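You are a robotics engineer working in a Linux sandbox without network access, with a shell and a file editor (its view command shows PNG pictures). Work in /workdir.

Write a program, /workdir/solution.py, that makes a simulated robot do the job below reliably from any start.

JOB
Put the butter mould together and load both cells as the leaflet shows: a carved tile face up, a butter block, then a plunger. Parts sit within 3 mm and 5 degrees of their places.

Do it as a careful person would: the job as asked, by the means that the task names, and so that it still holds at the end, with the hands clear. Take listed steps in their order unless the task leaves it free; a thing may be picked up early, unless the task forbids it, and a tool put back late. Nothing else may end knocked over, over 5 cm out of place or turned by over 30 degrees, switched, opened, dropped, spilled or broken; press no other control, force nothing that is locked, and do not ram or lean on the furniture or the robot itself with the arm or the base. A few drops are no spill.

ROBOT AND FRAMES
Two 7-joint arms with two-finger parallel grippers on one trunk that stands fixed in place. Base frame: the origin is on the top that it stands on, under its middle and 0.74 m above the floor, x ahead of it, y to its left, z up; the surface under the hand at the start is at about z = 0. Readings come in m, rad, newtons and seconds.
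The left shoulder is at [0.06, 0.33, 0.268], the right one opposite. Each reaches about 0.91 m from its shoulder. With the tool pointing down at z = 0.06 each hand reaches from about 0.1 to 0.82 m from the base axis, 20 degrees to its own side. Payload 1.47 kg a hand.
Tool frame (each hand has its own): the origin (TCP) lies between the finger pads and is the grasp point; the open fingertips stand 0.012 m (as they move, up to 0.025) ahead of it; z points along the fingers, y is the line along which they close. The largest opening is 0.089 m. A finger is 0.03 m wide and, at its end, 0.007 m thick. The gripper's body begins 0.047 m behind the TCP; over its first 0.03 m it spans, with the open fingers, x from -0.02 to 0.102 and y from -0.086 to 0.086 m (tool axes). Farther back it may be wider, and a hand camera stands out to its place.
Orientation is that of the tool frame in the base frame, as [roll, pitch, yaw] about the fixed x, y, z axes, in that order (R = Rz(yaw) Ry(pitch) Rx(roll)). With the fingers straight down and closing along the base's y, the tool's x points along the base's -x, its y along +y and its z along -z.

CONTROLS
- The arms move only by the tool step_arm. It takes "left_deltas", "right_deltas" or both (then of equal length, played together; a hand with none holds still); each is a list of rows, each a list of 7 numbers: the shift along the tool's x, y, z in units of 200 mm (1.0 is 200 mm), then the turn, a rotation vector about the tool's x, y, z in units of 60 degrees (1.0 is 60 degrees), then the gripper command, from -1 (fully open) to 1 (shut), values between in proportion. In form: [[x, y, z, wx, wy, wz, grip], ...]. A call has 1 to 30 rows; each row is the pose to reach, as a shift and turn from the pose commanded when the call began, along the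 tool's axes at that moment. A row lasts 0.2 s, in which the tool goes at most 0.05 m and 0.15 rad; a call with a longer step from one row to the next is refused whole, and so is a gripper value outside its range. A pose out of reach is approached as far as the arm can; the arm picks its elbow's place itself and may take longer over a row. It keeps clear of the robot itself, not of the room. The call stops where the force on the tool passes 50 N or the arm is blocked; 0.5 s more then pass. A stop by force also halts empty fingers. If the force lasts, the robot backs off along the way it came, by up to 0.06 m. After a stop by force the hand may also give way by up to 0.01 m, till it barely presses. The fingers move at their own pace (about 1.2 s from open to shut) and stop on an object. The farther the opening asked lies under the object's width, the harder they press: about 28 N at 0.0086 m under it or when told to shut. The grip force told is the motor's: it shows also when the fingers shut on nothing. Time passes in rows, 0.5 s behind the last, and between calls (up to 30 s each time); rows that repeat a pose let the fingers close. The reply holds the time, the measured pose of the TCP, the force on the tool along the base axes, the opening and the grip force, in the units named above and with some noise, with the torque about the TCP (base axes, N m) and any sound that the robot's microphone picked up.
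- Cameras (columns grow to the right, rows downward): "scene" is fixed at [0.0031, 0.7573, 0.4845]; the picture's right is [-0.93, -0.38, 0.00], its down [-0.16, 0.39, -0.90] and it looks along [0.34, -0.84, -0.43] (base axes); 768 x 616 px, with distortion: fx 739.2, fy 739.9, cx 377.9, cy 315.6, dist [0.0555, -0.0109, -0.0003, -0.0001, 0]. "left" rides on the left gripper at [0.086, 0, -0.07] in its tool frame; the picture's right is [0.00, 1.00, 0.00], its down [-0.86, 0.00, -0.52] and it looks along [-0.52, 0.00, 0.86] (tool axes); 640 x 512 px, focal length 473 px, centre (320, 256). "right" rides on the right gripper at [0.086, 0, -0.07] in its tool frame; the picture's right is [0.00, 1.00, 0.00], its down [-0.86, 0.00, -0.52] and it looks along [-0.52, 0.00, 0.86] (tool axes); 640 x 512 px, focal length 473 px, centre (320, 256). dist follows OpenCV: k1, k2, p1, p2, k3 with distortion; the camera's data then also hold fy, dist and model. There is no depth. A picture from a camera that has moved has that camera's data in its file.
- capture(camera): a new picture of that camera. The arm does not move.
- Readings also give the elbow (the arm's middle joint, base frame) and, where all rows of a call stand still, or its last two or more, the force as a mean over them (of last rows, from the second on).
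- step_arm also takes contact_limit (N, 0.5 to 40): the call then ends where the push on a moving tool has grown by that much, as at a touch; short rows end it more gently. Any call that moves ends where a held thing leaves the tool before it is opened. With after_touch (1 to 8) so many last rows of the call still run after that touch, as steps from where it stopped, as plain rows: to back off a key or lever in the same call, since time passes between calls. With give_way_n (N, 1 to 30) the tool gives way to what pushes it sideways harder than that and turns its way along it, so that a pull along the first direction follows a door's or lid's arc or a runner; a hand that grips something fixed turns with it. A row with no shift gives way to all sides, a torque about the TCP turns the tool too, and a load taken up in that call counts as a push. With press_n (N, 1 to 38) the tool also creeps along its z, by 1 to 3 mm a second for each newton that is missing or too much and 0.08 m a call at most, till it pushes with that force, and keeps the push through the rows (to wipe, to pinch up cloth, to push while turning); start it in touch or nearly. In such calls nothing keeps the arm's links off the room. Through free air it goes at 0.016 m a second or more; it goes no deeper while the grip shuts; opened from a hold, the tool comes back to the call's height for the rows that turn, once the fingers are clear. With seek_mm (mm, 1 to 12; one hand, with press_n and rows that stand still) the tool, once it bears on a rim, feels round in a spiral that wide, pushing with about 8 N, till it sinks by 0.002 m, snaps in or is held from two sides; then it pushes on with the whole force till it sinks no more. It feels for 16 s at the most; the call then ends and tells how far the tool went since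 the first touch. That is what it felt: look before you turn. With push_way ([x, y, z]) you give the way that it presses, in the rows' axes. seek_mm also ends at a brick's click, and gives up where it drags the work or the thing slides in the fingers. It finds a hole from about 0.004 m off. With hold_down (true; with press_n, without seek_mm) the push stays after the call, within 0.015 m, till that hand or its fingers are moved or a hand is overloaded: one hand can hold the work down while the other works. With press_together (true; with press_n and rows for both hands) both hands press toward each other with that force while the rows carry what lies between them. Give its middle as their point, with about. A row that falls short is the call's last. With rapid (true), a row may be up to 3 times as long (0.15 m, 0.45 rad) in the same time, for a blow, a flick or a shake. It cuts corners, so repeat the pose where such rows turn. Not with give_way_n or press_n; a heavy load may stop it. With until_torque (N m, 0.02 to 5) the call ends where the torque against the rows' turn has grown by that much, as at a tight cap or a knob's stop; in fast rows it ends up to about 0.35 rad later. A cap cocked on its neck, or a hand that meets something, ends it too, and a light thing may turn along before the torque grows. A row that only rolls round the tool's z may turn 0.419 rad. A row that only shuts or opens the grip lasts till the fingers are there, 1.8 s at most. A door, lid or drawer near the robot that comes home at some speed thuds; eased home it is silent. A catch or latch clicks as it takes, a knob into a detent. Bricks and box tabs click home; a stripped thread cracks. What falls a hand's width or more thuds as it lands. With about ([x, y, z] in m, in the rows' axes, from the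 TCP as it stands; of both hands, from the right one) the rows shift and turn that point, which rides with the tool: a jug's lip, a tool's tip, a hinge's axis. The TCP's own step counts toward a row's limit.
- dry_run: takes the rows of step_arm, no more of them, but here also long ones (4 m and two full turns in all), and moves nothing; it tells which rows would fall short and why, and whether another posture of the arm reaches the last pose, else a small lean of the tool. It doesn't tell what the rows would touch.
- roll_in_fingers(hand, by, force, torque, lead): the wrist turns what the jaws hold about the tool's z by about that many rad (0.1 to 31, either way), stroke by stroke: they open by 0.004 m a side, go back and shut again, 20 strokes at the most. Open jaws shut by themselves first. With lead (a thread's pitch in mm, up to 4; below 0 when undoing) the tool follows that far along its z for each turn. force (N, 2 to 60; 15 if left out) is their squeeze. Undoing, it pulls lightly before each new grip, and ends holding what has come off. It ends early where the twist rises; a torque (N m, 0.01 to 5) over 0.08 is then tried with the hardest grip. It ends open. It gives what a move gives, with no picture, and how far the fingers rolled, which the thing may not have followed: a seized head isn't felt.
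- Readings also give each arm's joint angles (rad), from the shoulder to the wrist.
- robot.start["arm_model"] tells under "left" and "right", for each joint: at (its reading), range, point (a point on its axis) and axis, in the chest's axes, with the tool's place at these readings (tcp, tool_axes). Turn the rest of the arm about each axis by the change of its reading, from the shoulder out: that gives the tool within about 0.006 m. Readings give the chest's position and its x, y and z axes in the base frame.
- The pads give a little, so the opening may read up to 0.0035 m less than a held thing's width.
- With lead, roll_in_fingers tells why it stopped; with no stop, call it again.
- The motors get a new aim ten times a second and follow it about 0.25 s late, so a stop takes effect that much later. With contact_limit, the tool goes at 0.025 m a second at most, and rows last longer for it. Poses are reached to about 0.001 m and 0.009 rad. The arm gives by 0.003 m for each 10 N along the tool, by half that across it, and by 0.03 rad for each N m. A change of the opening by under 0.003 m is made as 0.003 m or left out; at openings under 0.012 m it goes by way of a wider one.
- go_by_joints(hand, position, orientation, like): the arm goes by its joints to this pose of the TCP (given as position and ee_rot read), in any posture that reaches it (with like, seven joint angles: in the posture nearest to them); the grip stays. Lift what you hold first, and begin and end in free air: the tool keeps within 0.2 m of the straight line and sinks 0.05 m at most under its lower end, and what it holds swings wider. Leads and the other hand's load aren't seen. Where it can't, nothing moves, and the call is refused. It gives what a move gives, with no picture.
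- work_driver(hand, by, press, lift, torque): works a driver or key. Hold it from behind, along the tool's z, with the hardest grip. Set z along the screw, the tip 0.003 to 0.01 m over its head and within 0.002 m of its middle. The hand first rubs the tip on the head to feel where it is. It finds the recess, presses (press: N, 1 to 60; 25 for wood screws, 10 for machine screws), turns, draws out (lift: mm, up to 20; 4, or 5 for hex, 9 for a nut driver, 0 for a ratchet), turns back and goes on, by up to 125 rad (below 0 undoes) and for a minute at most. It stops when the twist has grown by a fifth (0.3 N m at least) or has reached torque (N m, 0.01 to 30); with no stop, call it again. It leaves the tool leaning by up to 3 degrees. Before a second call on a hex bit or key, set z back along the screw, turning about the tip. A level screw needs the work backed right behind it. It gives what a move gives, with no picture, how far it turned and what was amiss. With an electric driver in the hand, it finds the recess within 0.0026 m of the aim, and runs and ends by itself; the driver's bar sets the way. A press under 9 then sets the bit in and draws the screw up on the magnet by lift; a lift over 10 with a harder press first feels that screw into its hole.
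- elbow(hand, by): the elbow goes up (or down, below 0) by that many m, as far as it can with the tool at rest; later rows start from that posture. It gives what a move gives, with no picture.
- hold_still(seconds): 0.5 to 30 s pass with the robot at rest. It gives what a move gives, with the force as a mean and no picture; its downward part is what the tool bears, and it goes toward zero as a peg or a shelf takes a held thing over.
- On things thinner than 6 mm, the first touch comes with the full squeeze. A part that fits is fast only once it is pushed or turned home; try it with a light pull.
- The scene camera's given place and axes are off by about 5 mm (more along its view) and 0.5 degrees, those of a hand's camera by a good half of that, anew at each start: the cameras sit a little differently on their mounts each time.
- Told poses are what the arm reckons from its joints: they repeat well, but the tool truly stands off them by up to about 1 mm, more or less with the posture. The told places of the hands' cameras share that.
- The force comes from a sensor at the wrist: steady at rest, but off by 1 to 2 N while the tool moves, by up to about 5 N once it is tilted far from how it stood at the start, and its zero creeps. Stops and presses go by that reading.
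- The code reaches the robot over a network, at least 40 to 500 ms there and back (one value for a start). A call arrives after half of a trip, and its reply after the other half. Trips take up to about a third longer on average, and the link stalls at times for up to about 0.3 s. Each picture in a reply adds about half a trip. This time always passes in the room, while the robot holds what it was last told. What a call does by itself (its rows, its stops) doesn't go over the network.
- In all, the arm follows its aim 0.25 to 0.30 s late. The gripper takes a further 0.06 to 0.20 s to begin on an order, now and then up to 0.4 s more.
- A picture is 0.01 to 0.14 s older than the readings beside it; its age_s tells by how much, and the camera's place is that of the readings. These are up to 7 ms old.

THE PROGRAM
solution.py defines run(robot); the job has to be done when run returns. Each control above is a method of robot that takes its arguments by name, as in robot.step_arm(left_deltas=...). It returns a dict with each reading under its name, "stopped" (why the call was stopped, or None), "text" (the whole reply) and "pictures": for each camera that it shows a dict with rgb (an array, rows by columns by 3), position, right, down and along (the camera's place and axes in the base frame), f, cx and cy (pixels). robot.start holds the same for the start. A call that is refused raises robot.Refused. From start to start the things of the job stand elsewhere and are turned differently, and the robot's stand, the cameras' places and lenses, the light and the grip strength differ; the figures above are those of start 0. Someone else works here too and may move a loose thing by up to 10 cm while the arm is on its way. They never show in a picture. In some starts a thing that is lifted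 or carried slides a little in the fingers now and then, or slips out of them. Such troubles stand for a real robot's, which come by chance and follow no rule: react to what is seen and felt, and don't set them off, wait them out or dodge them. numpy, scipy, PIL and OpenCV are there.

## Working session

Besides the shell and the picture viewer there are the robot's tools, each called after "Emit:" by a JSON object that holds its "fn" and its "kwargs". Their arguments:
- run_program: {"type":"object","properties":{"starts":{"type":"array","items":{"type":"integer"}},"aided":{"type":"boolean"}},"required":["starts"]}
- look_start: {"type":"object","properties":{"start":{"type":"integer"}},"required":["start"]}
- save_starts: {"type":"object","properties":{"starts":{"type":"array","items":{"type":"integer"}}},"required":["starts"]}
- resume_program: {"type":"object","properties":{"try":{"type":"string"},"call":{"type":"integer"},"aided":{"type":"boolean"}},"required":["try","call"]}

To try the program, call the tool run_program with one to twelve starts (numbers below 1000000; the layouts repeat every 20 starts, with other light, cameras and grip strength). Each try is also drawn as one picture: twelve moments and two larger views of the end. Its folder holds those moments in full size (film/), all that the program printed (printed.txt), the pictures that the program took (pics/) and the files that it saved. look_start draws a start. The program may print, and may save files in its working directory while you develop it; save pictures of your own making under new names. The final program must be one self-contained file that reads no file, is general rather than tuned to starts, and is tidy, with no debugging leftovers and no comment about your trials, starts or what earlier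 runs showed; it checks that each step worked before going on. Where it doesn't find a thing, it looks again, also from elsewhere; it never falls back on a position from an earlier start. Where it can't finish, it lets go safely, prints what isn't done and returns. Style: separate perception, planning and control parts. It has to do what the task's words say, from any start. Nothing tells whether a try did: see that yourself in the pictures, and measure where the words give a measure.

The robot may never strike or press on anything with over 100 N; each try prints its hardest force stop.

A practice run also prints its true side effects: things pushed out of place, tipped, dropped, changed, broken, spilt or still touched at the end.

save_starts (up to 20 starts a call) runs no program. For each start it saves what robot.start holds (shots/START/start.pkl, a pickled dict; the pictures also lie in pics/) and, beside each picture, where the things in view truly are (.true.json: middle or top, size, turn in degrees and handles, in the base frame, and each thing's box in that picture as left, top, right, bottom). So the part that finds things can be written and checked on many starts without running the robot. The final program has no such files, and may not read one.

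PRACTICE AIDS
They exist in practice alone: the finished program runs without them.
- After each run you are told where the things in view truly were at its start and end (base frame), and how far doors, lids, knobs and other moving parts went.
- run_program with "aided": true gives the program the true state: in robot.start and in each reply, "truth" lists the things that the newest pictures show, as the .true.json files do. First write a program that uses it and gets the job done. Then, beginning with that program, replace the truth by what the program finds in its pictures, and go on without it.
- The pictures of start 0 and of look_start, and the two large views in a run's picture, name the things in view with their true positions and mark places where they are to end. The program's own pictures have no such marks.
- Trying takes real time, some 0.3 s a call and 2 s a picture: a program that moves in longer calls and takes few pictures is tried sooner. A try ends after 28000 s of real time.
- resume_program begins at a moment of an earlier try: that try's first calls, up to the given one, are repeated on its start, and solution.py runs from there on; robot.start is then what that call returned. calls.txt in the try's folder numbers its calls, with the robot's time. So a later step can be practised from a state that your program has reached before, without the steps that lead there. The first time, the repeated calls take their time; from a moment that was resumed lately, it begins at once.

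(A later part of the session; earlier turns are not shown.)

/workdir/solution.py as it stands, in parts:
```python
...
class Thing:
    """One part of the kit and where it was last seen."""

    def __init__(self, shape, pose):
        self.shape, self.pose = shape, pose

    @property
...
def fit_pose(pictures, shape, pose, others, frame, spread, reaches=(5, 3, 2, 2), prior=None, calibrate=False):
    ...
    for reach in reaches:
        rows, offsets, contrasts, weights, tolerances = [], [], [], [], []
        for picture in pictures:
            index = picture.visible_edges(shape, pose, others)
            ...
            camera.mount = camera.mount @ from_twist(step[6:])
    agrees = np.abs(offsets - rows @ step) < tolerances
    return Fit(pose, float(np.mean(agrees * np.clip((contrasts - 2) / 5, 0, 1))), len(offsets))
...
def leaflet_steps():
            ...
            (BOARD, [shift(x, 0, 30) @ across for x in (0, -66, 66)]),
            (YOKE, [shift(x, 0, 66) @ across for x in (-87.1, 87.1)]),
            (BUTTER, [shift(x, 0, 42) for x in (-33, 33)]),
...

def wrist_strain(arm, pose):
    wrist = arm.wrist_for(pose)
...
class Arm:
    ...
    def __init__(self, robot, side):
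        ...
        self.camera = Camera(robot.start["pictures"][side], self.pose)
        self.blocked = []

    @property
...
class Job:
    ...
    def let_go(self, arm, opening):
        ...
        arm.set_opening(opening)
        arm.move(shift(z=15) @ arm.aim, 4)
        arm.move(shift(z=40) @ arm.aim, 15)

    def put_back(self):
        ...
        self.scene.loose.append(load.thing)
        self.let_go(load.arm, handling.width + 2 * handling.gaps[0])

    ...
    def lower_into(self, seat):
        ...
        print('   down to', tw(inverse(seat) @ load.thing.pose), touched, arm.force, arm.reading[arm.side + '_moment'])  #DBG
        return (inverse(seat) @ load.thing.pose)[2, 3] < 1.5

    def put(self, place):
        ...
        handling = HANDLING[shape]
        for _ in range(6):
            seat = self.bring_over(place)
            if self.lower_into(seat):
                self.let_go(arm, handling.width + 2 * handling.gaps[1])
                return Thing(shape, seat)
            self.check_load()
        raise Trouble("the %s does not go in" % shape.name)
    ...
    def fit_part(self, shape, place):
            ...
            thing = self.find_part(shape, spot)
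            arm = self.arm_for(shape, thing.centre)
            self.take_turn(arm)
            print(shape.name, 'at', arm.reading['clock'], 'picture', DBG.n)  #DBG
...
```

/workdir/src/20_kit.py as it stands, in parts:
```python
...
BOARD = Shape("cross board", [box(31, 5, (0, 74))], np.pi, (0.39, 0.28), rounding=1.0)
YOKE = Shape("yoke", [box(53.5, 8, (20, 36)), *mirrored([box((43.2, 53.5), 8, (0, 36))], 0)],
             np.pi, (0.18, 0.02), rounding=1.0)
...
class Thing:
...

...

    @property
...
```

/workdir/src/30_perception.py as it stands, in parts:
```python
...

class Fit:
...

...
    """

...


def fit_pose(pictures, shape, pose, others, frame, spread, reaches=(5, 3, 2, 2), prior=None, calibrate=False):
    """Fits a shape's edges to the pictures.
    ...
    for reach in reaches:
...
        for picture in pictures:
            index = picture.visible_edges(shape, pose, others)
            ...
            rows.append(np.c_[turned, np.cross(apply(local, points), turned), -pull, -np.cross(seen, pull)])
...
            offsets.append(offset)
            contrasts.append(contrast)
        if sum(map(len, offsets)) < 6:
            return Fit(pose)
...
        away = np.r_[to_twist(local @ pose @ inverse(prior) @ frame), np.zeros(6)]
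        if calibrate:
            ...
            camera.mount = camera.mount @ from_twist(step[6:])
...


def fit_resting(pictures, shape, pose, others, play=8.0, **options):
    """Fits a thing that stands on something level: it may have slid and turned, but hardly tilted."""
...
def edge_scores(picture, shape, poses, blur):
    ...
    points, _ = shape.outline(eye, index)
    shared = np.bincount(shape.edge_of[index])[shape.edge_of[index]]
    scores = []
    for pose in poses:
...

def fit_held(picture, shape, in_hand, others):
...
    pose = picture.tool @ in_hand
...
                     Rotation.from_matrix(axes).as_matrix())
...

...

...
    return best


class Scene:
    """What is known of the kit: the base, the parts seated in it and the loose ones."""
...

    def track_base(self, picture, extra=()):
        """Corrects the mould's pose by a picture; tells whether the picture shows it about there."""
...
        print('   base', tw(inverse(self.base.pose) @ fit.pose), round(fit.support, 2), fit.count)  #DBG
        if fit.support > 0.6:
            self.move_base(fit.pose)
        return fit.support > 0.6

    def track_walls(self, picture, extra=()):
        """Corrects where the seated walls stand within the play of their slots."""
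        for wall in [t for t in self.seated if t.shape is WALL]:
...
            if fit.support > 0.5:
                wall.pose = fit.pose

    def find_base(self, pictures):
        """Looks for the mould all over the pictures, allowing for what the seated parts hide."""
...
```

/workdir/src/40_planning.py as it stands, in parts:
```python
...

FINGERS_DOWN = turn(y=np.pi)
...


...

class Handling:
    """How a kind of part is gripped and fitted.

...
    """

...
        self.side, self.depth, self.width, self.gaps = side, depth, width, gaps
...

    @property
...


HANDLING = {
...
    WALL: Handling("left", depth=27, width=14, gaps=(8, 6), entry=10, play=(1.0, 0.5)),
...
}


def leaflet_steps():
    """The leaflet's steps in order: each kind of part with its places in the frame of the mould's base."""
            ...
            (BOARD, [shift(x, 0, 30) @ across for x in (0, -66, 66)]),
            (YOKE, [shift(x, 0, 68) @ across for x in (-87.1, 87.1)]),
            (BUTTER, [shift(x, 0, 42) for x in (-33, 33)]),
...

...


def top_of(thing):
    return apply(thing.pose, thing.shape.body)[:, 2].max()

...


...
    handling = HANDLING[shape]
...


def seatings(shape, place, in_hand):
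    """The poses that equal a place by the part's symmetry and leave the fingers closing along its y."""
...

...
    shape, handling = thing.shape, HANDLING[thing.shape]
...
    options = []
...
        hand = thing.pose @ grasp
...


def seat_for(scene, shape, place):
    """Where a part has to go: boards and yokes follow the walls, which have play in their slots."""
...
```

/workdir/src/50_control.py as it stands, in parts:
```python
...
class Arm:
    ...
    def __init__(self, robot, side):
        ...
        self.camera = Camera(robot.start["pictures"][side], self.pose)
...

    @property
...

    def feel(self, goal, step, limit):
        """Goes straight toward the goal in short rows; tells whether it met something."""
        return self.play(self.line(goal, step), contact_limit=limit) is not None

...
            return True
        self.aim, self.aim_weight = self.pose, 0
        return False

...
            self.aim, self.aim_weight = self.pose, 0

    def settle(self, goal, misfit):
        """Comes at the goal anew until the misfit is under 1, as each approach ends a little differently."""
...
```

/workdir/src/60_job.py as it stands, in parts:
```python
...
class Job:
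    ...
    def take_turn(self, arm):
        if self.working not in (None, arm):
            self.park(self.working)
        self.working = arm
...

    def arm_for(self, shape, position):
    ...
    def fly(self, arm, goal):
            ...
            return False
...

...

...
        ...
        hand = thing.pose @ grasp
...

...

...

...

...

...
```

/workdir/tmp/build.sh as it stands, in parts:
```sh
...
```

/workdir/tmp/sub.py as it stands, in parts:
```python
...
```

```bash
cd /workdir; python3 - <<'E'
import sys; sys.path.insert(0,'/workdir/tmp')
from sub import *
# kit
sub('k','box(53.5, 8, (21, 36))','box(53.5, 8, (20, 36))')
sub('k','''    """One part of the kit and where it was last seen."""

    def __init__(self, shape, pose):
        self.shape, self.pose = shape, pose
''','''    """One part of the kit, where it was last seen and, once seated, its place in the base's frame."""

    def __init__(self, shape, pose, place=None):
        self.shape, self.pose, self.place = shape, pose, place
''')
# perception
between('p','class Fit:','def fit_pose','''class Fit:
    """A fitted pose with the share of its edges in sight that the pictures bear out.

    In support each piece of edge counts alike; in outline_support short edges count for more.
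    """

    def __init__(self, pose, support=0.0, outline_support=0.0, count=0):
        self.pose, self.support, self.outline_support, self.count = pose, support, outline_support, count


''')
sub('p','''        rows, offsets, contrasts, weights, tolerances = [], [], [], [], []
''','''        rows, offsets, contrasts, shares, blurs = [], [], [], [], []
''')
between('p','''            shared = np.bincount(shape.edge_of[index])[shape.edge_of[index]]
            blur''','''        away = ''','''            shares.append(np.bincount(shape.edge_of[index])[shape.edge_of[index]])
            blurs.append(np.hypot(0.2, scale * (0.06 + shape.rounding * (0.07 + 0.2 * crease))))
            offsets.append(offset)
            contrasts.append(contrast)
        if sum(map(len, offsets)) < 6:
            return Fit(pose)
        rows, offsets, contrasts, shares, blurs = map(np.concatenate, (rows, offsets, contrasts, shares, blurs))
        weights = np.clip((contrasts - 2) / 10, 0, 1) / (0.16 + shares * blurs ** 2)
        tolerances = 0.5 + 2 * blurs
''')
between('p','    agrees = np.abs','def fit_resting','''    agrees = (np.abs(offsets - rows @ step) < tolerances) * np.clip((contrasts - 2) / 5, 0, 1)
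    return Fit(pose, float(agrees.mean()), float(np.average(agrees, weights=shares ** -0.7)), len(offsets))


''')
between('p','def fit_held','class Scene','''def fit_held(picture, shape, in_hand, others):
    """Where a held part is in the tool's frame. The pads let it slide, mostly downward, and turn in their plane."""
    pose = picture.tool @ in_hand
    across = picture.tool[:3, 1]
    axes = np.c_[np.cross(across, -pose[:3, 2]), across, -pose[:3, 2]]
    pads = make_pose(apply(picture.tool, np.array([0, 0, fingertip_reach(picture.opening) - 8])),
                     Rotation.from_matrix(axes).as_matrix())
    roll, yaw = (rad(1), rad(4)) if shape is PLUNGER else (rad(0.15), rad(0.5))
    slides = np.array(list(itertools.product(np.arange(-10, 11, 2), np.arange(-4, 23, 2), np.arange(-18, 19, 3))))
    poses = [pads @ shift(x, 0, z) @ turn(y=rad(pitch)) @ inverse(pads) @ pose for x, z, pitch in slides]
    ranking = np.argsort(-edge_scores(picture, shape, [pose, *poses], 3.0)[1:])
    straight = [k for k in ranking if not slides[k, ::2].any()]
    tight, wide = [0.6, 0.7, 3, roll, rad(0.3), yaw], [4, 0.7, 4, roll, rad(4), yaw]
    starts = [(pose, tight), *[(poses[k], tight) for k in straight[:2]], *[(poses[k], wide) for k in ranking[:6]]]
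    fits = [fit_pose([picture], shape, start, others, pads, spread, (9, 6, 4, 3, 3)) for start, spread in starts]

    def merit(fit):
        slide = np.abs(to_twist(inverse(pads) @ fit.pose @ inverse(pose) @ pads))
        return fit.outline_support - min(0.25, 0.04 * slide[0] + 2.5 * slide[4]) - min(0.05, 0.02 * slide[2])

    best = max(fits, key=merit)
    for name, f in (('tight', max(fits[:3], key=merit)), ('wide ', max(fits[3:], key=merit))):  #DBG
        print('   held', name, tw(inverse(pads) @ f.pose @ inverse(pose) @ pads), round(f.support, 2), round(f.outline_support, 2), f.count, '*' * (f is best))  #DBG
    best.pose = inverse(picture.tool) @ best.pose
    return best


''')
between('p','    def track_base','    def find_base','''    def track_base(self, picture, extra=()):
        """Corrects the mould's pose by a picture; tells whether the picture shows it about there."""
        level = shift(*self.base.pose[:2, 3]) @ turn(z=yaw_of(self.base.pose))
        spread = [3, 3, 0.5, rad(0.03), rad(0.03), rad(3)]
        fit = fit_pose([picture], BASE, level, [*self.seated, *extra], level, spread, (8, 5, 3, 2, 2))
        print('   base', tw(inverse(self.base.pose) @ fit.pose), round(fit.support, 2), fit.count)  #DBG
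        if fit.support > 0.6:
            self.move_base(fit.pose)
        return fit.support > 0.6

    def track_walls(self, picture, extra=()):
        """Corrects where the seated walls stand within the play of their slots."""
        for wall in [t for t in self.seated if t.shape is WALL]:
            prior, spread = self.base.pose @ wall.place, [0.9, 0.4, 0.15, rad(0.4), rad(0.03), rad(0.2)]
            fit = fit_pose([picture], WALL, wall.pose, [*self.things(wall), *extra], prior, spread, (5, 3, 2, 2), prior)
            print('   wall', tw(inverse(prior) @ fit.pose), round(fit.support, 2), fit.count)  #DBG
            if fit.support > 0.5:
                wall.pose = fit.pose

''')
# planning
between('l','class Handling:','def leaflet_steps','''class Handling:
    """How a kind of part is gripped and fitted.

    side: the hand whose tray it comes on; depth: how far below its top the fingertips reach;
    width: its thickness there; gaps: air between part and open finger when picking and when letting go;
    entry: height above its place at which it first meets the mould; play: room along x and y there;
    squeeze: by how much the opening asked lies under the width; setback: grip behind its middle, so that
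    the camera sees both of its ends.
    """

    def __init__(self, side, depth, width, gaps, entry, play, squeeze=10.0, setback=0.0):
        self.side, self.depth, self.width, self.gaps = side, depth, width, gaps
        self.entry, self.play, self.squeeze, self.setback = entry, np.array(play), squeeze, setback

    @property
    def pick_opening(self):
        return self.width + 2 * self.gaps[0]


HANDLING = {
    TILE: Handling("right", depth=12, width=52, gaps=(7, 5), entry=4, play=(1.2, 1.5)),
    WALL: Handling("left", depth=27, width=14, gaps=(8, 6), entry=10, play=(1.0, 0.5)),
    BOARD: Handling("left", depth=21, width=10, gaps=(9, 6), entry=66, play=(1.0, 0.7), setback=4),
    YOKE: Handling("left", depth=14, width=16, gaps=(8, 0.7), entry=28, play=(1.2, 0.8)),
    BUTTER: Handling("right", depth=14, width=50, gaps=(7, 4), entry=62, play=(2.0, 2.0), squeeze=2.0),
    PLUNGER: Handling("right", depth=21, width=28, gaps=(8, 6), entry=22, play=(1.5, 1.5)),
}


''')
sub('l','shift(x, 0, 66)','shift(x, 0, 68)')
between('l','def clearance','def top_of','''def clearance(points, things):
    """The least distance of the points from the table and from the things."""
    near = [t for t in things if np.linalg.norm(points[::20] - t.centre, axis=1).min() < t.shape.radius + 40]
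    return min([points[:, 2].min()] + [box_distance(apply(inverse(t.pose), points), t.shape.boxes).min() for t in near])


''')
between('l','def wrist_strain','def seatings','''def strain(arm, hand):
    """How awkward a pose is: the last joint near a stop, or the elbow nearly folded or stretched."""
    wrist = arm.wrist_for(hand)
    way = apply(hand, np.array([0, 0, -WRIST_BEHIND])) - [*arm.shoulder, SHOULDER_HEIGHT]
    along = way @ hand[:3, 2]
    span = np.hypot(along, np.sqrt(way @ way - along ** 2) - WRIST_ASIDE)
    return (4 * max(0, rad(35) - wrist) + 0.3 * abs(wrist - rad(130)) + 3 * max(0, wrist - rad(290))
            + max(0, 175 - span) / 7 + max(0, span - 590) / 8)


def grasp_in_part(shape, quarter_turns, lean=0.0):
    """The hand's pose in the part's frame; a leaning hand grips less deep, as a corner of its fingers leads."""
    handling = HANDLING[shape]
    fingertips = shift(z=shape.high[2] - handling.depth + 11 * abs(np.sin(lean))) @ turn(z=quarter_turns * np.pi / 2)
    return fingertips @ hand_pose((handling.setback, 0, 0), 0, lean) @ shift(z=-fingertip_reach(handling.width))


''')
sub('l','FINGERS_DOWN = turn(y=np.pi)\n','FINGERS_DOWN = turn(y=np.pi)\nSHOULDER_HEIGHT, SHOULDER_RADIUS = 268.0, 90.0\nWRIST_BEHIND, WRIST_ASIDE = 247.0, 76.0\n')
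between('l','def choose_grasp','def seat_for','''def choose_grasp(arms, thing, place, others):
    """The arm, and its grasp in the part's frame, with room for the hand and an easy reach at both ends."""
    shape, handling = thing.shape, HANDLING[thing.shape]
    open_hand = hand_points(handling.pick_opening)
    turns = range(0, 4, 1 if shape.symmetry < np.pi else 2)
    options = []
    for arm, quarter_turns, lean in itertools.product(arms, turns, rad([0, 6, 12, 18, 24, -6, -12, -18])):
        grasp = grasp_in_part(shape, quarter_turns, lean)
        hand = thing.pose @ grasp
        points = apply(hand, open_hand)
        cost = strain(arm, hand) + 3 * abs(lean) + 2 * (arm.side != handling.side)
        cost += min(strain(arm, pose @ grasp) for pose in seatings(shape, place, inverse(grasp)))
        cost += max(0, SHOULDER_RADIUS - np.linalg.norm(points[:, :2] - arm.shoulder, axis=1).min()) / 5
        cost += 8 * sum(abs(hand[:3, 1] @ tried[:3, 1]) > 0.9 and np.linalg.norm(hand[:2, 3] - tried[:2, 3]) < 20
                        for tried in arm.touched)
        cost += 4 * sum(np.linalg.norm(to_twist(inverse(tried) @ hand) / [20, 20, 20, 0.1, 0.1, 0.1]) < 1.4
                        for tried in arm.unreached)
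        if cost < 30:
            cost += 1.5 * max(0, 4 - clearance(points, others))
        options.append((cost, arm, grasp))
    return min(options, key=lambda option: option[0])[1:]


''')
# control
sub('c','        self.blocked = []\n','        self.touched, self.unreached = [], []\n')
between('c','    def feel(','    def settle','''    def feel(self, goal, step, limit):
        """Goes straight toward the goal in short rows; tells whether it met something."""
        return self.play(self.line(goal, step), contact_limit=limit) is not None

    def is_at(self, goal):
        if np.linalg.norm(self.pose[:3, 3] - goal[:3, 3]) < 3:
            return True
        self.aim, self.aim_weight = self.pose, 0
        return False

    def untwist(self):
        """Brings an arm whose shoulder has wound itself up back to a plain posture."""
        joints = self.reading[self.side + "_joint angles"]
        if max(abs(joints[0]), abs(joints[2])) > 2.2 and self.rise_to(280):
            print('Untwist', joints)  #DBG
            ready = hand_pose((380, 250 * self.sign, 300), rad(110) * self.sign)
            self.reading = self.robot.go_by_joints(
                hand=self.side, position=(ready[:3, 3] / 1000).tolist(), like=[0.2, 0, 0, 2.1, 0, 1, -1],
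                orientation=Rotation.from_matrix(ready[:3, :3]).as_euler("xyz").tolist())
            self.aim, self.aim_weight = self.pose, 0

''')
# job
sub('j','''            self.park(self.working)
        self.working = arm
''','''            self.park(self.working)
        self.working = arm
        arm.untwist()
''')
sub('j','''        return above[2, 3] - goal[2, 3] < 0.1 or not arm.feel(goal, 5, 6)''','''        return above[2, 3] - goal[2, 3] < 0.1 or not arm.feel(goal, 5, 6) and arm.is_at(goal)''')
between('j','    def pick(','    def check_load','''    def reach_for(self, arm, thing, grasp):
        """Brings the open fingers round a loose part, looking at it on the way; gives the grasp."""
        shape, handling = thing.shape, HANDLING[thing.shape]
        hand = thing.pose @ grasp
        arm.opening_asked = handling.pick_opening
        if not self.fly(arm, shift(z=handling.depth + 25) @ hand):
            arm.unreached.append(hand)
            raise Trouble("the way to the %s is not free" % shape.name, thing.centre)
        DBG.tag = 'hover'  #DBG
        self.confirm(arm, thing, 8, 0.55)
        grasp = max((grasp, turn(z=np.pi) @ grasp), key=lambda g: (thing.pose @ g)[:3, 0] @ hand[:3, 0])
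        hand = thing.pose @ grasp
        arm.move(shift(z=handling.depth + 12) @ hand)
        if arm.feel(hand, 4, 5):
            swing = fingertip_reach(handling.width) - fingertip_reach(handling.pick_opening)
            if arm.pose[2, 3] + swing - hand[2, 3] > 5:
                arm.touched.append(hand)
                raise Trouble("the fingers met something beside the %s" % shape.name, thing.centre)
            arm.move(shift(z=swing + 1) @ arm.aim)
        elif not arm.is_at(hand):
            arm.unreached.append(hand)
            raise Trouble("the hand did not reach the %s" % shape.name, thing.centre)
        DBG.tag = 'down'  #DBG
        if self.confirm(arm, thing, 2, 0.45) > 3:
            raise Trouble("the %s has moved" % shape.name, thing.centre)
        return grasp

    def pick(self, thing, place):
        shape, handling = thing.shape, HANDLING[thing.shape]
        arm, grasp = choose_grasp(self.arms.values(), thing, place, self.scene.things(thing))
        self.take_turn(arm)
        print(shape.name, arm.side, 'at', arm.reading['clock'], 'picture', DBG.n, 'lean', round(np.degrees(np.arcsin(grasp[2, 0]))), 'wrist', round(np.degrees(arm.wrist_for(thing.pose @ grasp))), 'r', round(np.linalg.norm(thing.centre[:2] - arm.shoulder)))  #DBG
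        grasp = self.reach_for(arm, thing, grasp)
        arm.set_opening(max(0, handling.width - handling.squeeze))
        print('   shut', round(arm.opening, 1), arm.reading[arm.side + '_gripper_force'], arm.force, tw(inverse(thing.pose @ grasp) @ arm.pose), arm.reading[arm.side + '_joint angles'])  #DBG
        if not arm.gripping or abs(arm.opening - handling.width) > 4:
            self.let_go(arm, handling.pick_opening)
            raise Trouble("the fingers did not close on the %s" % shape.name, thing.centre)
        off = to_twist(inverse(grasp) @ inverse(thing.pose) @ arm.pose) * [1, 0, 1, 0, 1, 0]
        self.scene.loose.remove(thing)
        self.load = Load(arm, shape, inverse(grasp @ from_twist(off)), thing.pose)
        arm.move(shift(z=14) @ arm.aim, 5)
        self.check_load()

''')
sub('j','''        arm.move(shift(z=15) @ arm.aim, 4)
        arm.move(shift(z=40) @ arm.aim, 15)
''','''        arm.play([shift(z=height) @ arm.aim for height in (2, 5, 9, 14, 20, 28, 40, 55, 55)])
''')
sub('j','self.let_go(load.arm, handling.width + 2 * handling.gaps[0])','self.let_go(load.arm, handling.pick_opening)')
sub('j','wrist_strain(arm','strain(arm')
sub('j','''        return (inverse(seat) @ load.thing.pose)[2, 3] < 1.5''','''        return (inverse(seat) @ load.thing.pose)[2, 3] < min(handling.entry / 2, 4)''')
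sub('j','''        for _ in range(6):
            seat = self.bring_over(place)
            if self.lower_into(seat):
                self.let_go(arm, handling.width + 2 * handling.gaps[1])
                return Thing(shape, seat)
''','''        for nudge in ((0, 0), (0, 0), (0, 0.8), (0, -0.8), (1, 0), (-1, 0), (0, 1.5), (0, -1.5)):
            seat = self.bring_over(place)
            if self.lower_into(seat @ shift(*(nudge * handling.play))):
                self.let_go(arm, handling.width + 2 * handling.gaps[1])
                return Thing(shape, seat, place)
''')
between('j','            arm = self.arm_for(shape, thing.centre)\n            self.take','            except Trouble as trouble:\n                print("Trying','''            try:
                self.pick(thing, self.scene.base.pose @ place)
                return self.inspect(self.working, self.put(place), place)
''')
sub('j','''                if spot is None:
                    self.find_mould(arm)''','''                if spot is None:
                    self.find_mould(self.working)''')
E
python3 tmp/t7.py 012; tmp/build.sh tmp/dbg.py; python3 - <<'E'
# grasp planner over all layouts
import json,glob
exec(open('/workdir/tmp/ds.py').read())
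exec(open('/workdir/src/50_control.py').read())
class R: pass
for s in (0,5,7,11,15,16):
    r=R(); r.start=pickle.load(open(f'/workdir/shots/{s}/start.pkl','rb')); arms=[Arm(r,x) for x in('left','right')]
    T={}
    for f in glob.glob(f'/workdir/shots/{s}/pics/*.true.json'):
        d=json.load(open(f)); d=d if isinstance(d,list) else d.get('things',d)
        for t in d:
            if t['name'] in NM:
                sh=NM[t['name']]; T[t['name'],tuple(t['centre'])]=Thing(sh,shift(t['centre'][0]*1000,t['centre'][1]*1000,t['foot_top_z'][0]*1000)@turn(z=rad(t['yaw']+(90 if sh in(BOARD,YOKE) else 0))))
    T=list(T.values()); base=[t for t in T if t.shape is BASE][0]; out=[]; t0=time.time()
    for sh,pl in leaflet_steps():
        for p in pl:
            c=[t for t in T if t.shape is sh]
            if not c: continue
            t=min(c,key=lambda t:np.linalg.norm(t.centre-base.centre)); T.remove(t)
            a,g=choose_grasp(arms,t,base.pose@p,T)
            out.append(f"{sh.name[-4:]} {a.side[0]} r{np.linalg.norm(t.centre[:2]-a.shoulder):.0f} l{np.degrees(np.arcsin(g[2,0])):.0f} w{np.degrees(a.wrist_for(t.pose@g)):.0f} s{strain(a,t.pose@g):.1f} c{clearance(apply(t.pose@g,hand_points(HANDLING[sh].pick_opening)),T):.0f}")
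    print(s,round(time.time()-t0),' | '.join(out))
E
```

```text
017 carved tile
   held tight [ 1.14  0.11  1.77  0.   -0.01 -0.06] 0.96 0.97 48 *
   held wide  [ 1.7   0.21  1.58  0.   -0.54  0.01] 0.98 0.98 48 
021 carved tile
   held tight [ 0.83  0.18 -0.9   0.01 -0.03 -0.08] 0.91 0.93 48 *
   held wide  [ 1.06  0.2  -1.    0.01 -0.47 -0.09] 0.91 0.93 48 
025 long wall
   held tight [-0.13 -0.25  0.14  0.04 -0.13 -0.09] 0.98 0.97 54 *
   held wide  [-0.29 -0.25  0.05  0.04 -0.6  -0.07] 0.98 0.97 55 
030 long wall
   held tight [-0.11 -0.45  4.56 -0.03 -0.08  0.01] 0.91 0.81 56 
   held wide  [-0.19 -0.45  4.51 -0.03 -0.33  0.  ] 0.93 0.86 57 *
034 cross board
   held tight [ 1.17 -0.33 10.83 -0.01  0.22 -0.05] 0.93 0.85 50 
   held wide  [ 0.75 -0.34 10.56 -0.01  1.59 -0.05] 1.0 1.0 48 *
038 cross board
   held tight [ 0.11 -0.43 -2.45 -0.01  0.05 -0.06] 0.94 0.94 46 *
   held wide  [ 0.22 -0.44 -2.65 -0.01  0.05 -0.06] 0.94 0.94 46 
043 cross board
   held tight [ 0.53 -0.4  -1.64  0.    0.16 -0.09] 0.99 0.99 46 *
   held wide  [ 0.8  -0.4  -2.13 -0.    0.14 -0.09] 0.99 0.99 46 
047 yoke
   held tight [ 0.14 -0.47  0.93 -0.    0.01  0.04] 0.96 0.95 53 *
   held wide  [ 0.36 -0.5   1.65 -0.   -0.95  0.05] 0.98 0.99 52 
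1247 solution.py
0 1 tile r r361 l-0 w95 s0.2 c11 | tile r r253 l-0 w108 s0.1 c11 | wall l r311 l-0 w129 s0.0 c15 | wall l r351 l-0 w124 s0.0 c53 | oard l r340 l-0 w64 s0.3 c19 | oard l r295 l-0 w60 s0.4 c19 | oard l r253 l-0 w54 s0.4 c36 | yoke l r212 l12 w43 s0.5 c19 | yoke r r656 l-0 w52 s0.4 c26 | lock r r358 l-0 w87 s0.2 c33 | lock r r213 l-12 w180 s0.3 c24 | nger r r380 l-0 w160 s0.2 c36 | nger r r280 l-0 w147 s0.1 c36
5 1 tile r r241 l-6 w142 s0.1 c10 | tile r r351 l-0 w118 s0.1 c11 | wall l r257 l-0 w74 s0.3 c16 | wall l r305 l-0 w77 s0.3 c53 | oard l r159 l-18 w195 s0.3 c18 | oard l r153 l-18 w177 s0.2 c19 | oard l r163 l-18 w160 s0.2 c35 | yoke l r199 l-12 w144 s0.1 c19 | yoke l r236 l-6 w133 s0.0 c26 | lock r r199 l-12 w163 s0.2 c32 | lock r r311 l-0 w110 s0.1 c33 | nger r r187 l-12 w174 s0.2 c35 | nger r r297 l-0 w89 s0.2 c36
7 1 tile r r299 l-0 w100 s0.2 c11 | tile r r184 l-24 w127 s0.0 c4 | wall l r262 l-0 w112 s0.1 c15 | wall l r308 l-0 w109 s0.1 c53 | oard l r255 l-0 w54 s0.4 c18 | oard l r216 l6 w46 s0.4 c19 | oard l r183 l-18 w216 s0.4 c35 | yoke l r163 l-18 w197 s0.3 c19 | yoke l r156 l-18 w178 s0.5 c25 | lock r r291 l-0 w88 s0.2 c33 | lock r r179 l-18 w145 s0.1 c15 | nger r r216 l-12 w142 s0.1 c35 | nger r r314 l-0 w158 s0.1 c36
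11 1 tile r r248 l-6 w151 s0.1 c10 | tile r r322 l-0 w126 s0.0 c11 | wall l r227 l12 w82 s0.4 c14 | wall l r276 l-0 w85 s0.2 c53 | oard l r154 l-24 w212 s0.4 c17 | oard l r134 l-24 w194 s0.3 c17 | oard l r131 l-24 w173 s0.2 c35 | yoke l r159 l-24 w153 s0.1 c19 | yoke l r192 l-18 w138 s0.0 c25 | lock r r154 l-24 w143 s0.1 c31 | lock r r273 l-0 w117 s0.1 c33 | nger r r140 l-24 w181 s0.3 c8 | nger r r250 l-0 w93 s0.2 c36
15 0 tile r r355 l-0 w90 s0.2 c11 | tile l r769 l18 w184 s3.4 c5 | wall l r351 l-0 w291 s0.9 c16 | wall l r399 l-0 w289 s0.8 c53 | oard l r332 l-0 w45 s0.4 c19 | oard l r298 l-0 w219 s0.5 c18 | oard l r271 l-0 w211 s0.4 c36 | yoke l r253 l-0 w198 s0.4 c19 | yoke l r242 l-6 w185 s0.3 c26 | lock r r361 l-0 w172 s0.2 c33 | lock r r239 l-6 w162 s0.2 c32 | nger r r390 l-0 w155 s0.1 c36 | nger r r294 l-0 w141 s0.1 c36
16 0 tile r r251 l-0 w172 s0.2 c11 | tile r r359 l-0 w167 s0.2 c11 | wall l r381 l-0 w297 s1.3 c16 | wall l r426 l-0 w294 s1.1 c53 | oard l r376 l-0 w49 s0.4 c19 | oard l r339 l-0 w44 s0.5 c19 | oard l r307 l-0 w218 s0.5 c35 | yoke l r281 l-0 w207 s0.4 c19 | yoke l r262 l-0 w196 s0.3 c26 | lock r r385 l-0 w160 s0.2 c33 | lock r r197 l-12 w183 s0.3 c28 | nger r r346 l-0 w130 s0.0 c36 | nger r r431 l-0 w145 s0.1 c36
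```

Emit:
{"fn": "run_program", "kwargs": {"starts": [0,11,7,15], "aided": true}}

```text
start 0: the program ran to its end; ended at 760 s after 413 calls; force stops 0; side effects: none; picture: runs/014_start0/film.png
truly, at the start (base frame, m): mould base middle [0.394, -0.105, 0.015], turned 12.0 degrees; long mould wall middle [0.403, 0.256, 0.042], turned -68.0 degrees; long mould wall middle [0.357, 0.237, 0.042], turned 112.0 degrees; cross board middle [0.272, 0.192, 0.041], turned -68.0 degrees; cross board middle [0.291, 0.146, 0.041], turned -68.0 degrees; cross board middle [0.31, 0.1, 0.041], turned -68.0 degrees; mould yoke middle [0.237, 0.302, 0.022], turned -68.0 degrees; mould yoke middle [0.257, 0.251, 0.022], turned -68.0 degrees; carved tile middle [0.418, -0.284, 0.012], turned -88.0 degrees; butter block middle [0.415, -0.379, 0.024], turned -95.0 degrees; butter plunger middle [0.412, -0.474, 0.03], turned -92.0 degrees; carved tile middle [0.308, -0.28, 0.012], turned -97.0 degrees; butter block middle [0.267, -0.382, 0.024], turned 76.0 degrees; butter plunger middle [0.302, -0.47, 0.03], turned -87.0 degrees; mould leaflet middle [0.658, -0.083, 0.133], turned -88.0 degrees; print tray middle [0.359, -0.377, 0.006], turned -92.0 degrees
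truly, at the end (base frame, m): mould base middle [0.394, -0.105, 0.015], turned 12.0 degrees; long mould wall middle [0.386, -0.071, 0.058], turned -168.0 degrees; long mould wall middle [0.4, -0.14, 0.058], turned 12.0 degrees; cross board middle [0.458, -0.092, 0.067], turned 12.0 degrees; cross board middle [0.329, -0.119, 0.067], turned 11.0 degrees; cross board middle [0.393, -0.106, 0.067], turned 12.0 degrees; mould yoke middle [0.477, -0.089, 0.086], turned -168.0 degrees; mould yoke middle [0.307, -0.124, 0.086], turned 12.0 degrees; carved tile middle [0.361, -0.112, 0.034], turned -168.0 degrees; butter block middle [0.417, -0.393, 0.024], turned -127.0 degrees; butter plunger middle [0.412, -0.474, 0.03], turned -92.0 degrees; carved tile middle [0.425, -0.099, 0.034], turned -168.0 degrees; butter block middle [0.267, -0.382, 0.024], turned 76.0 degrees; butter plunger middle [0.302, -0.47, 0.03], turned -87.0 degrees; print tray middle [0.36, -0.377, 0.006], turned -92.0 degrees; wall tray middle [0.324, 0.224, 0.006], turned -68.0 degrees
Untwist [-2.409, 1.114, 2.494, 2.461, -0.578, 1.674, -1.583]
short right [236. 302. 144.] [  4.22 -17.65  -2.98   0.     0.     0.04] [1.052, 0.682, 0.335, 1.344, -0.227, 1.154, -2.073]
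short right [236. 302. 144.] [  4.39 -17.8   -3.28  -0.     0.     0.04] [1.052, 0.681, 0.337, 1.346, -0.227, 1.152, -2.072]
Trying again: the way to the yoke is not free
short right [236. 302. 144.] [-4.76 18.54 -1.88 -0.01 -0.   -0.04] [0.843, 0.761, 0.665, 1.335, -0.475, 1.208, 1.108]
short right [236. 302. 144.] [-4.93 17.61 -2.48 -0.    0.   -0.04] [0.846, 0.763, 0.661, 1.332, -0.473, 1.21, 1.119]
Trying again: the way to the yoke is not free
short right [238. 284. 230.] [-0.04 -0.18 74.9   0.    0.    0.  ] [0.848, 0.754, 0.665, 1.318, -0.466, 1.229, 1.114]
Untwist [-1.812, -0.923, 2.236, 1.077, 0.461, 1.639, -0.792]
Trying again: the butter block is not where it was seen
Trying again: the fingers did not close on the butter block
Trying again: the fingers did not close on the butter block
LOST butter block [ 414. -381.   16.] 48.800000000000004 670.8
Trying again: the butter block slipped out of the fingers
Trying again: the fingers did not close on the butter block
Trying again: the fingers did not close on the butter block
Trying again: the fingers did not close on the butter block
Trying again: the fingers did not close on the butter block
not done: the butter block could not be fitted
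pictures 89 real 1964

start 11: the program ran to its end; ended at 902 s after 556 calls; force stops 0; side effects: none; picture: runs/014_start11/film.png
truly, at the start (base frame, m): mould base middle [0.224, 0.073, 0.015], turned -159.0 degrees; long mould wall middle [0.334, 0.365, 0.042], turned -88.0 degrees; long mould wall middle [0.284, 0.364, 0.042], turned 92.0 degrees; cross board middle [0.189, 0.351, 0.041], turned -88.0 degrees; cross board middle [0.191, 0.301, 0.041], turned -88.0 degrees; cross board middle [0.192, 0.251, 0.041], turned -88.0 degrees; mould yoke middle [0.194, 0.467, 0.022], turned -88.0 degrees; mould yoke middle [0.196, 0.412, 0.022], turned -88.0 degrees; carved tile middle [0.319, -0.138, 0.012], turned -89.0 degrees; butter block middle [0.315, -0.233, 0.024], turned -96.0 degrees; butter plunger middle [0.31, -0.328, 0.03], turned -93.0 degrees; carved tile middle [0.21, -0.132, 0.012], turned -98.0 degrees; butter block middle [0.181, -0.235, 0.024], turned 167.0 degrees; butter plunger middle [0.2, -0.322, 0.03], turned -88.0 degrees; yellow t-shirt middle [0.21, 0.702, 0.022], its own corners (two of the hem, then the upper outer ends) [[0.233, 0.651, 0.003], [0.204, 0.706, 0.002], [0.272, 0.734, 0.001], [0.095, 0.658, 0.002]], the middle of its top edge [0.175, 0.747, 0.002], 22% lying open; mould leaflet middle [0.557, 0.075, 0.133], turned -87.0 degrees
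truly, at the end (base frame, m): mould base middle [0.224, 0.073, 0.015], turned -159.0 degrees; long mould wall middle [0.211, 0.105, 0.058], turned -159.0 degrees; long mould wall middle [0.237, 0.04, 0.058], turned 21.0 degrees; cross board middle [0.286, 0.096, 0.067], turned -157.0 degrees; cross board middle [0.162, 0.05, 0.067], turned -157.0 degrees; cross board middle [0.224, 0.073, 0.067], turned -157.0 degrees; mould yoke middle [0.19, 0.469, 0.022], turned -88.0 degrees; mould yoke middle [0.143, 0.042, 0.086], turned -158.0 degrees; carved tile middle [0.255, 0.084, 0.034], turned 21.0 degrees; butter block middle [0.315, -0.233, 0.024], turned -96.0 degrees; butter plunger middle [0.31, -0.328, 0.03], turned -93.0 degrees; carved tile middle [0.194, 0.061, 0.034], turned 21.0 degrees; butter block middle [0.181, -0.235, 0.024], turned 167.0 degrees; butter plunger middle [0.2, -0.322, 0.03], turned -88.0 degrees; print tray middle [0.26, -0.23, 0.006], turned -93.0 degrees; mould leaflet middle [0.557, 0.075, 0.133], turned -87.0 degrees
Trying again: the yoke does not go in
short left [315. 112. 133.] [ 0.81 -0.58 -4.11 -0.    0.01  0.  ] [0.223, -0.108, 0.564, 2.395, -0.096, 1.122, -0.436]
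short left [323. 122. 117.] [-1.65 -1.45 -3.29  0.    0.01  0.01] [0.262, 0.14, 0.593, 2.229, -0.332, 1.344, -0.293]
Trying again: the mould is not where it was seen
not done: the mould is not to be found
pictures 85 real 2626

start 7: the program ran to its end; ended at 782 s after 518 calls; force stops 0; side effects: none; picture: runs/014_start7/film.png
truly, at the start (base frame, m): mould base middle [0.266, -0.041, 0.015], turned -163.0 degrees; long mould wall middle [0.368, 0.321, 0.042], turned -73.0 degrees; long mould wall middle [0.321, 0.307, 0.042], turned 107.0 degrees; cross board middle [0.233, 0.269, 0.041], turned -73.0 degrees; cross board middle [0.247, 0.221, 0.041], turned -73.0 degrees; cross board middle [0.262, 0.174, 0.041], turned -73.0 degrees; mould yoke middle [0.207, 0.382, 0.022], turned -73.0 degrees; mould yoke middle [0.223, 0.329, 0.022], turned -73.0 degrees; carved tile middle [0.343, -0.234, 0.012], turned -81.0 degrees; butter block middle [0.351, -0.329, 0.024], turned -88.0 degrees; butter plunger middle [0.36, -0.423, 0.03], turned -85.0 degrees; carved tile middle [0.232, -0.264, 0.012], turned -104.0 degrees; butter block middle [0.236, -0.361, 0.024], turned 26.0 degrees; butter plunger middle [0.25, -0.433, 0.03], turned -80.0 degrees; print tray middle [0.296, -0.334, 0.006], turned -85.0 degrees; mould leaflet middle [0.626, 0.055, 0.133], turned -94.0 degrees
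truly, at the end (base frame, m): mould base middle [0.266, -0.041, 0.015], turned -163.0 degrees; long mould wall middle [0.255, -0.008, 0.058], turned -163.0 degrees; long mould wall middle [0.275, -0.075, 0.058], turned 17.0 degrees; cross board middle [0.329, -0.022, 0.067], turned -163.0 degrees; cross board middle [0.203, -0.061, 0.067], turned 17.0 degrees; cross board middle [0.266, -0.041, 0.067], turned 17.0 degrees; mould yoke middle [0.348, -0.017, 0.086], turned -163.0 degrees; mould yoke middle [0.181, -0.067, 0.086], turned -163.0 degrees; butter block middle [0.349, -0.329, 0.024], turned -83.0 degrees; butter plunger middle [0.36, -0.423, 0.03], turned -85.0 degrees; carved tile middle [0.297, -0.032, 0.034], turned -163.0 degrees; butter block middle [0.236, -0.361, 0.024], turned 26.0 degrees; butter plunger middle [0.25, -0.433, 0.03], turned -80.0 degrees; print tray middle [0.296, -0.334, 0.006], turned -85.0 degrees; wall tray middle [0.287, 0.296, 0.006], turned -73.0 degrees; yellow t-shirt middle [0.26, 0.602, 0.022], its own corners (two of the hem, then the upper outer ends) [[0.283, 0.551, 0.003], [0.254, 0.606, 0.002], [0.322, 0.634, 0.001], [0.145, 0.558, 0.002]], the middle of its top edge [0.225, 0.647, 0.002], 22% lying open
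Trying again: the yoke does not go in
Trying again: the yoke does not go in
Trying again: the fingers did not close on the butter block
Trying again: the fingers did not close on the butter block
Trying again: the fingers did not close on the butter block
Trying again: the fingers did not close on the butter block
Trying again: the fingers did not close on the butter block
Trying again: the fingers did not close on the butter block
Trying again: the fingers did not close on the butter block
Trying again: the fingers did not close on the butter block
not done: the butter block could not be fitted
pictures 96 real 2119

start 15: the program crashed; ended at 148 s after 82 calls; force stops 1, the hardest at 60 N; side effects: none; picture: runs/014_start15/film.png
truly, at the start (base frame, m): mould base middle [0.406, -0.079, 0.015], turned -87.0 degrees; long mould wall middle [0.452, 0.255, 0.042], turned -82.0 degrees; long mould wall middle [0.402, 0.249, 0.042], turned 98.0 degrees; cross board middle [0.31, 0.226, 0.041], turned -82.0 degrees; cross board middle [0.316, 0.177, 0.041], turned -82.0 degrees; cross board middle [0.323, 0.127, 0.041], turned -82.0 degrees; mould yoke middle [0.302, 0.341, 0.022], turned -82.0 degrees; mould yoke middle [0.309, 0.287, 0.022], turned -82.0 degrees; carved tile middle [0.413, -0.292, 0.012], turned -84.0 degrees; butter block middle [0.416, -0.387, 0.024], turned -91.0 degrees; butter plunger middle [0.419, -0.482, 0.03], turned -88.0 degrees; carved tile middle [0.203, -0.426, 0.008], turned -165.0 degrees; butter block middle [0.294, -0.38, 0.024], turned 6.0 degrees; butter plunger middle [0.309, -0.486, 0.03], turned -83.0 degrees; wall tray middle [0.368, 0.244, 0.006], turned -82.0 degrees; print tray middle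 [0.361, -0.389, 0.006], turned -88.0 degrees
truly, at the end (base frame, m): mould base middle [0.406, -0.079, 0.015], turned -87.0 degrees; long mould wall middle [0.452, 0.255, 0.042], turned -82.0 degrees; long mould wall middle [0.402, 0.249, 0.042], turned 98.0 degrees; cross board middle [0.31, 0.226, 0.041], turned -82.0 degrees; cross board middle [0.316, 0.177, 0.041], turned -82.0 degrees; cross board middle [0.323, 0.127, 0.041], turned -82.0 degrees; mould yoke middle [0.302, 0.341, 0.022], turned -82.0 degrees; mould yoke middle [0.309, 0.287, 0.022], turned -82.0 degrees; carved tile middle [0.407, -0.112, 0.034], turned -87.0 degrees; butter block middle [0.416, -0.387, 0.024], turned -91.0 degrees; butter plunger middle [0.419, -0.482, 0.03], turned -88.0 degrees; carved tile middle [0.203, -0.426, 0.008], turned -165.0 degrees; butter block middle [0.294, -0.38, 0.024], turned 6.0 degrees; butter plunger middle [0.309, -0.486, 0.03], turned -83.0 degrees; print tray middle [0.361, -0.389, 0.006], turned -88.0 degrees
Trying again: the fingers met something beside the carved tile
Trying again: the way to the carved tile is not free
short left [300. 420. 290.] [ 770.3  -176.18   55.      0.09    0.26   -0.55] [-1.389, -0.728, 2.531, 1.178, 0.436, 1.082, -0.197]
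short left [300. 420. 290.] [ 770.3  -176.18   55.      0.09    0.26   -0.55] [-1.389, -0.728, 2.531, 1.178, 0.436, 1.082, -0.197]
Trying again: the way to the carved tile is not free
short right [ 300. -420.  290.] [-0.3  -0.64  0.5  -0.04 -0.02  0.01] [0.815, -1.216, -0.658, 2.478, -0.648, 1.721, -1.494]
short left [ 202. -364.  280.] [ 5.66  7.49 -3.87  0.04  0.01  0.07] [-1.388, -0.744, 2.496, 1.021, 0.4, 1.203, -0.206]
Untwist [-1.389, -0.728, 2.531, 1.178, 0.436, 1.082, -0.197]
Traceback (most recent call last):
  File "solution.py", line 1246, in run
    _run(robot)
    ~~~~^^^^^^^
  File "solution.py", line 1210, in run
    Job(robot).run()
    ~~~~~~~~~~~~~~^^
  File "solution.py", line 1203, in run
    self.fit_part(shape, place)
    ~~~~~~~~~~~~~^^^^^^^^^^^^^^
  File "solution.py", line 1188, in fit_part
    self.pick(thing, self.scene.base.pose @ place)
    ~~~~~~~~~^^^^^^^^^^^^^^^^^^^^^^^^^^^^^^^^^^^^^
  File "solution.py", line 1063, in pick
    self.take_turn(arm)
    ~~~~~~~~~~~~~~^^^^^
  File "solution.py", line 940, in take_turn
    arm.untwist()
    ~~~~~~~~~~~^^
  File "solution.py", line 871, in untwist
    self.reading = self.robot.go_by_joints(
                   ~~~~~~~~~~~~~~~~~~~~~~~^
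Refused: it found no way there; nothing moved
```

```bash
cd /workdir; cat > tmp/lg.sh <<'E'
#!/bin/bash
# lg.sh RUN from-regex n
grep -v '^loose' /workdir/runs/$1*/log.txt | sed 's/stopped: stopped in row/ST/; s/: the force on the tool changed by as much as *w\?//; s/(left hand)//; s/(right hand)//; s/  */ /g; s/\[ /[/g; s/ \]/]/g' | awk -v r="$2" -v n="$3" 'f||$0~r{f=1; if(c++<n) print}' | cut -c1-${4:-150}
E
chmod +x tmp/lg.sh; tmp/lg.sh 014_start0 '^butter' 26; echo; tmp/lg.sh 014_start7 '^yoke' 44; echo; tmp/lg.sh 014_start15 'tile left' 26
```

```text
butter block left at 578.3 picture 60 lean 0 wrist 202 r 288
 hover [-0.58 -0.81 -0.1 0. -0. 3.45] [0.25] 57
Trying again: the butter block is not where it was seen
butter block right at 611.9 picture 68 lean 0 wrist 87 r 359
 hover [-0.85 -0.15 -0.43 -0. 0. 1.32] [1.0] 60
 down [-0.41 -0.12 0.36 -0. 0. -0.22] [0.93] 60
 shut 48.8 2.1 [0.4 -0.2 0.9] [0.23 1.22 0.68 -0.04 -0.23 -0.03] [0.185, -0.003, -0.326, 2.649, -0.009, 0.496, -1.632]
Trying again: the fingers did not close on the butter block
butter block right at 634.8 picture 71 lean 0 wrist 86 r 358
 hover [-0.25 0.31 -0.42 0. 0. 0.65] [1.0] 60
 down [-0.37 0.02 0.58 0. 0. -0.13] [0.97] 60
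 shut 48.8 2.3 [0.3 -0.1 1.1] [0.05 0.05 0.3 -0.09 0.23 -0.05] [0.185, -0.007, -0.33, 2.651, 0.002, 0.496, -1.655]
Trying again: the fingers did not close on the butter block
butter block right at 656.4 picture 74 lean 0 wrist 85 r 358
 hover [-0.42 -0.62 -0.42 -0. 0. 0.56] [1.0] 60
 down [0.04 -0.03 0.29 -0. 0. -0.1] [0.97] 60
 shut 48.8 3.1 [0.5 -0.3 1.1] [-0.12 0.27 0.24 0.02 -0.11 -0.1] [0.182, -0.007, -0.325, 2.651, -0.007, 0.496, -1.658]
LOST butter block [414. -381. 16.] 48.800000000000004 670.8
Trying again: the butter block slipped out of the fingers
butter block right at 675.8 picture 78 lean -12 wrist 179 r 214
 hover [0.9 1.17 0.08 0. -0. -0.3] [0.83] 60
 down [-0.04 0.15 0.2 -0. -0. 0.06] [0.95] 60
 shut 48.8 2.3 [0.6 -0.6 1.] [0.68 -0.1 -0.06 0.26 0.03 0.26] [-0.422, -0.353, 0.199, 2.937, 0.103, 0.763, -0.086]
Trying again: the fingers did not close on the butter block
butter block right at 701.1 picture 81 lean 0 wrist 117 r 363
 hover [-0.95 0.92 1.1 -0. 0. -0.41] [0.98] 60

yoke left at 312.6 picture 43 lean -18 wrist 196 r 162
 hover [-1.99 -0.5 0.12 -0. 0. 0.08] [0.97] 72
 down [0.26 0.07 0.61 -0. 0. 0.02] [0.99] 72
 shut 16.0 25.6 [-0.3 0.2 0.] [0.04 -0.21 1.32 0.06 0.07 0.07] [-0.62, -0.541, 0.656, 3.005, 0.473, 0.963, -0.138]
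 held tight [0.26 0.2 0.87 0. 0. -0.15] 0.78 0.69 52 
 held wide [2.19 0.18 0.97 -0.01 -0.76 -0.18] 0.9 0.94 50 *
 base [0.44 0.39 0.04 0. -0. -0.05] 1.0 26
 wall [-0.26 -0.06 -0.03 0.13 -0. 0.05] 0.96 56
 wall [0.29 -0.11 0.03 0.05 -0. -0.01] 0.81 55
 settled 4 0.45
 ST 3 [183.8 -71.5 121.5] [-0.4 0.7 0.1] 16.0
 down to [-0.28 0.31 4.58 -0.21 -0.1 -0.05] True [-0.4 0.7 0.1] [-0.06, -0.03, 0.0]
 held tight [0.01 0.01 -0.02 -0.01 -0.01 -0.] 0.94 0.96 50 
 held wide [0.05 0.01 -0.06 -0.01 0.02 -0.01] 0.96 0.97 50 *
 base [0.29 -0. -0.01 -0. -0. 0.05] 1.0 26
 wall [-0.3 -0.03 -0.01 0.09 -0. 0.01] 0.93 60
 wall [0.38 -0.05 -0.01 -0.02 0. -0.02] 0.72 54
 settled 0 0.22
 ST 3 [183.3 -72. 121.2] [-0.5 0.8 0.5] 16.0
 down to [0.28 -0.38 4.33 0. -0.4 0.03] True [-0.5 0.8 0.5] [-0.05, -0.04, 0.0]
 held tight [0.06 0.01 -0.07 -0.01 -0.07 -0.01] 0.98 0.99 50 
 held wide [0.01 0.01 0.01 -0.01 -0.14 -0.] 0.98 0.99 50 *
 base [-0.19 0.08 0.01 0. 0. -0.01] 1.0 26
 wall [-0.34 -0.05 -0.06 0.08 -0. 0.01] 0.91 61
 wall [0.12 0.07 0.01 -0.15 0. 0.03] 0.79 58
 settled 0 0.59
 ST 3 [183.8 -72.4 121.5] [-0.5 0.5 0.1] 16.0
 down to [0.31 -0.53 4.65 0.06 0.14 0.27] True [-0.5 0.5 0.1] [-0.05, -0.06, -0.01]
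 held tight [-0.01 0.02 0.02 -0. 0.02 0.01] 0.94 0.96 50 
 held wide [0.04 0.01 -0.04 -0.01 0.07 0.] 0.96 0.97 50 *
 base [-0.12 0.03 -0.01 -0. -0. -0.] 0.96 27
 wall [-0.32 -0.09 -0.04 0.16 -0. -0.01] 0.94 61
 wall [0.13 0.11 -0.01 -0.21 0. 0.03] 0.79 58
 settled 0 0.62
 ST 3 [182.9 -72.9 121.3] [-0.8 0.6 0.3] 16.0
 down to [0.86 -0.13 4.46 0.05 -0.32 -0.16] True [-0.8 0.6 0.3] [-0.01, -0.06, -0.01]
 held tight [0.05 -0. -0.07 -0. -0.04 0.02] 0.98 0.99 50 *
 held wide [0.03 0. -0.05 0. -0.07 0.03] 0.98 0.99 50 
 base [0.23 -0.25 -0. -0. 0. -0.01] 1.0 26
 wall [-0.28 -0.04 -0.01 0.1 -0. -0.01] 0.9 61
 wall [0.17 0.04 0.01 -0.12 0. 0.05] 0.78 58
 settled 3 0.48
 ST 3 [184.4 -73.2 121.4] [-0.3 0.8 0.2] 16.0
 down to [-0.02 0.31 4.67 0.05 0.11 0.16] True [-0.3 0.8 0.2] [-0.01, -0.04, 0.0]

carved tile left at 66.3 picture 20 lean 18 wrist 185 r 769
Trying again: the way to the carved tile is not free
short left [300. 420. 290.] [770.3 -176.18 55. 0.09 0.26 -0.55] [-1.389, -0.728, 2.531, 1.178, 0.436, 1.082, -0.197]
short left [300. 420. 290.] [770.3 -176.18 55. 0.09 0.26 -0.55] [-1.389, -0.728, 2.531, 1.178, 0.436, 1.082, -0.197]
 ST 5 : the force on the tool passed its limit at 60 [288.7 -430.4 298.1] [8.3 -0.2 1.4] 65.7
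carved tile right at 137.8 picture 21 lean -12 wrist 132 r 173
 ST 3 : the arm was blocked (upper arm on the other [289.4 -438.7 292.7] [7.6 -4.2 2.9] 65.4
Trying again: the way to the carved tile is not free
 ST 4 : the arm was blocked (upper arm on the other [279.6 -445. 301.1] [6. 2.7 2.7] 65.0
short right [300. -420. 290.] [-0.3 -0.64 0.5 -0.04 -0.02 0.01] [0.815, -1.216, -0.658, 2.478, -0.648, 1.721, -1.494]
short left [202. -364. 280.] [5.66 7.49 -3.87 0.04 0.01 0.07] [-1.388, -0.744, 2.496, 1.021, 0.4, 1.203, -0.206]
Untwist [-1.389, -0.728, 2.531, 1.178, 0.436, 1.082, -0.197]
```

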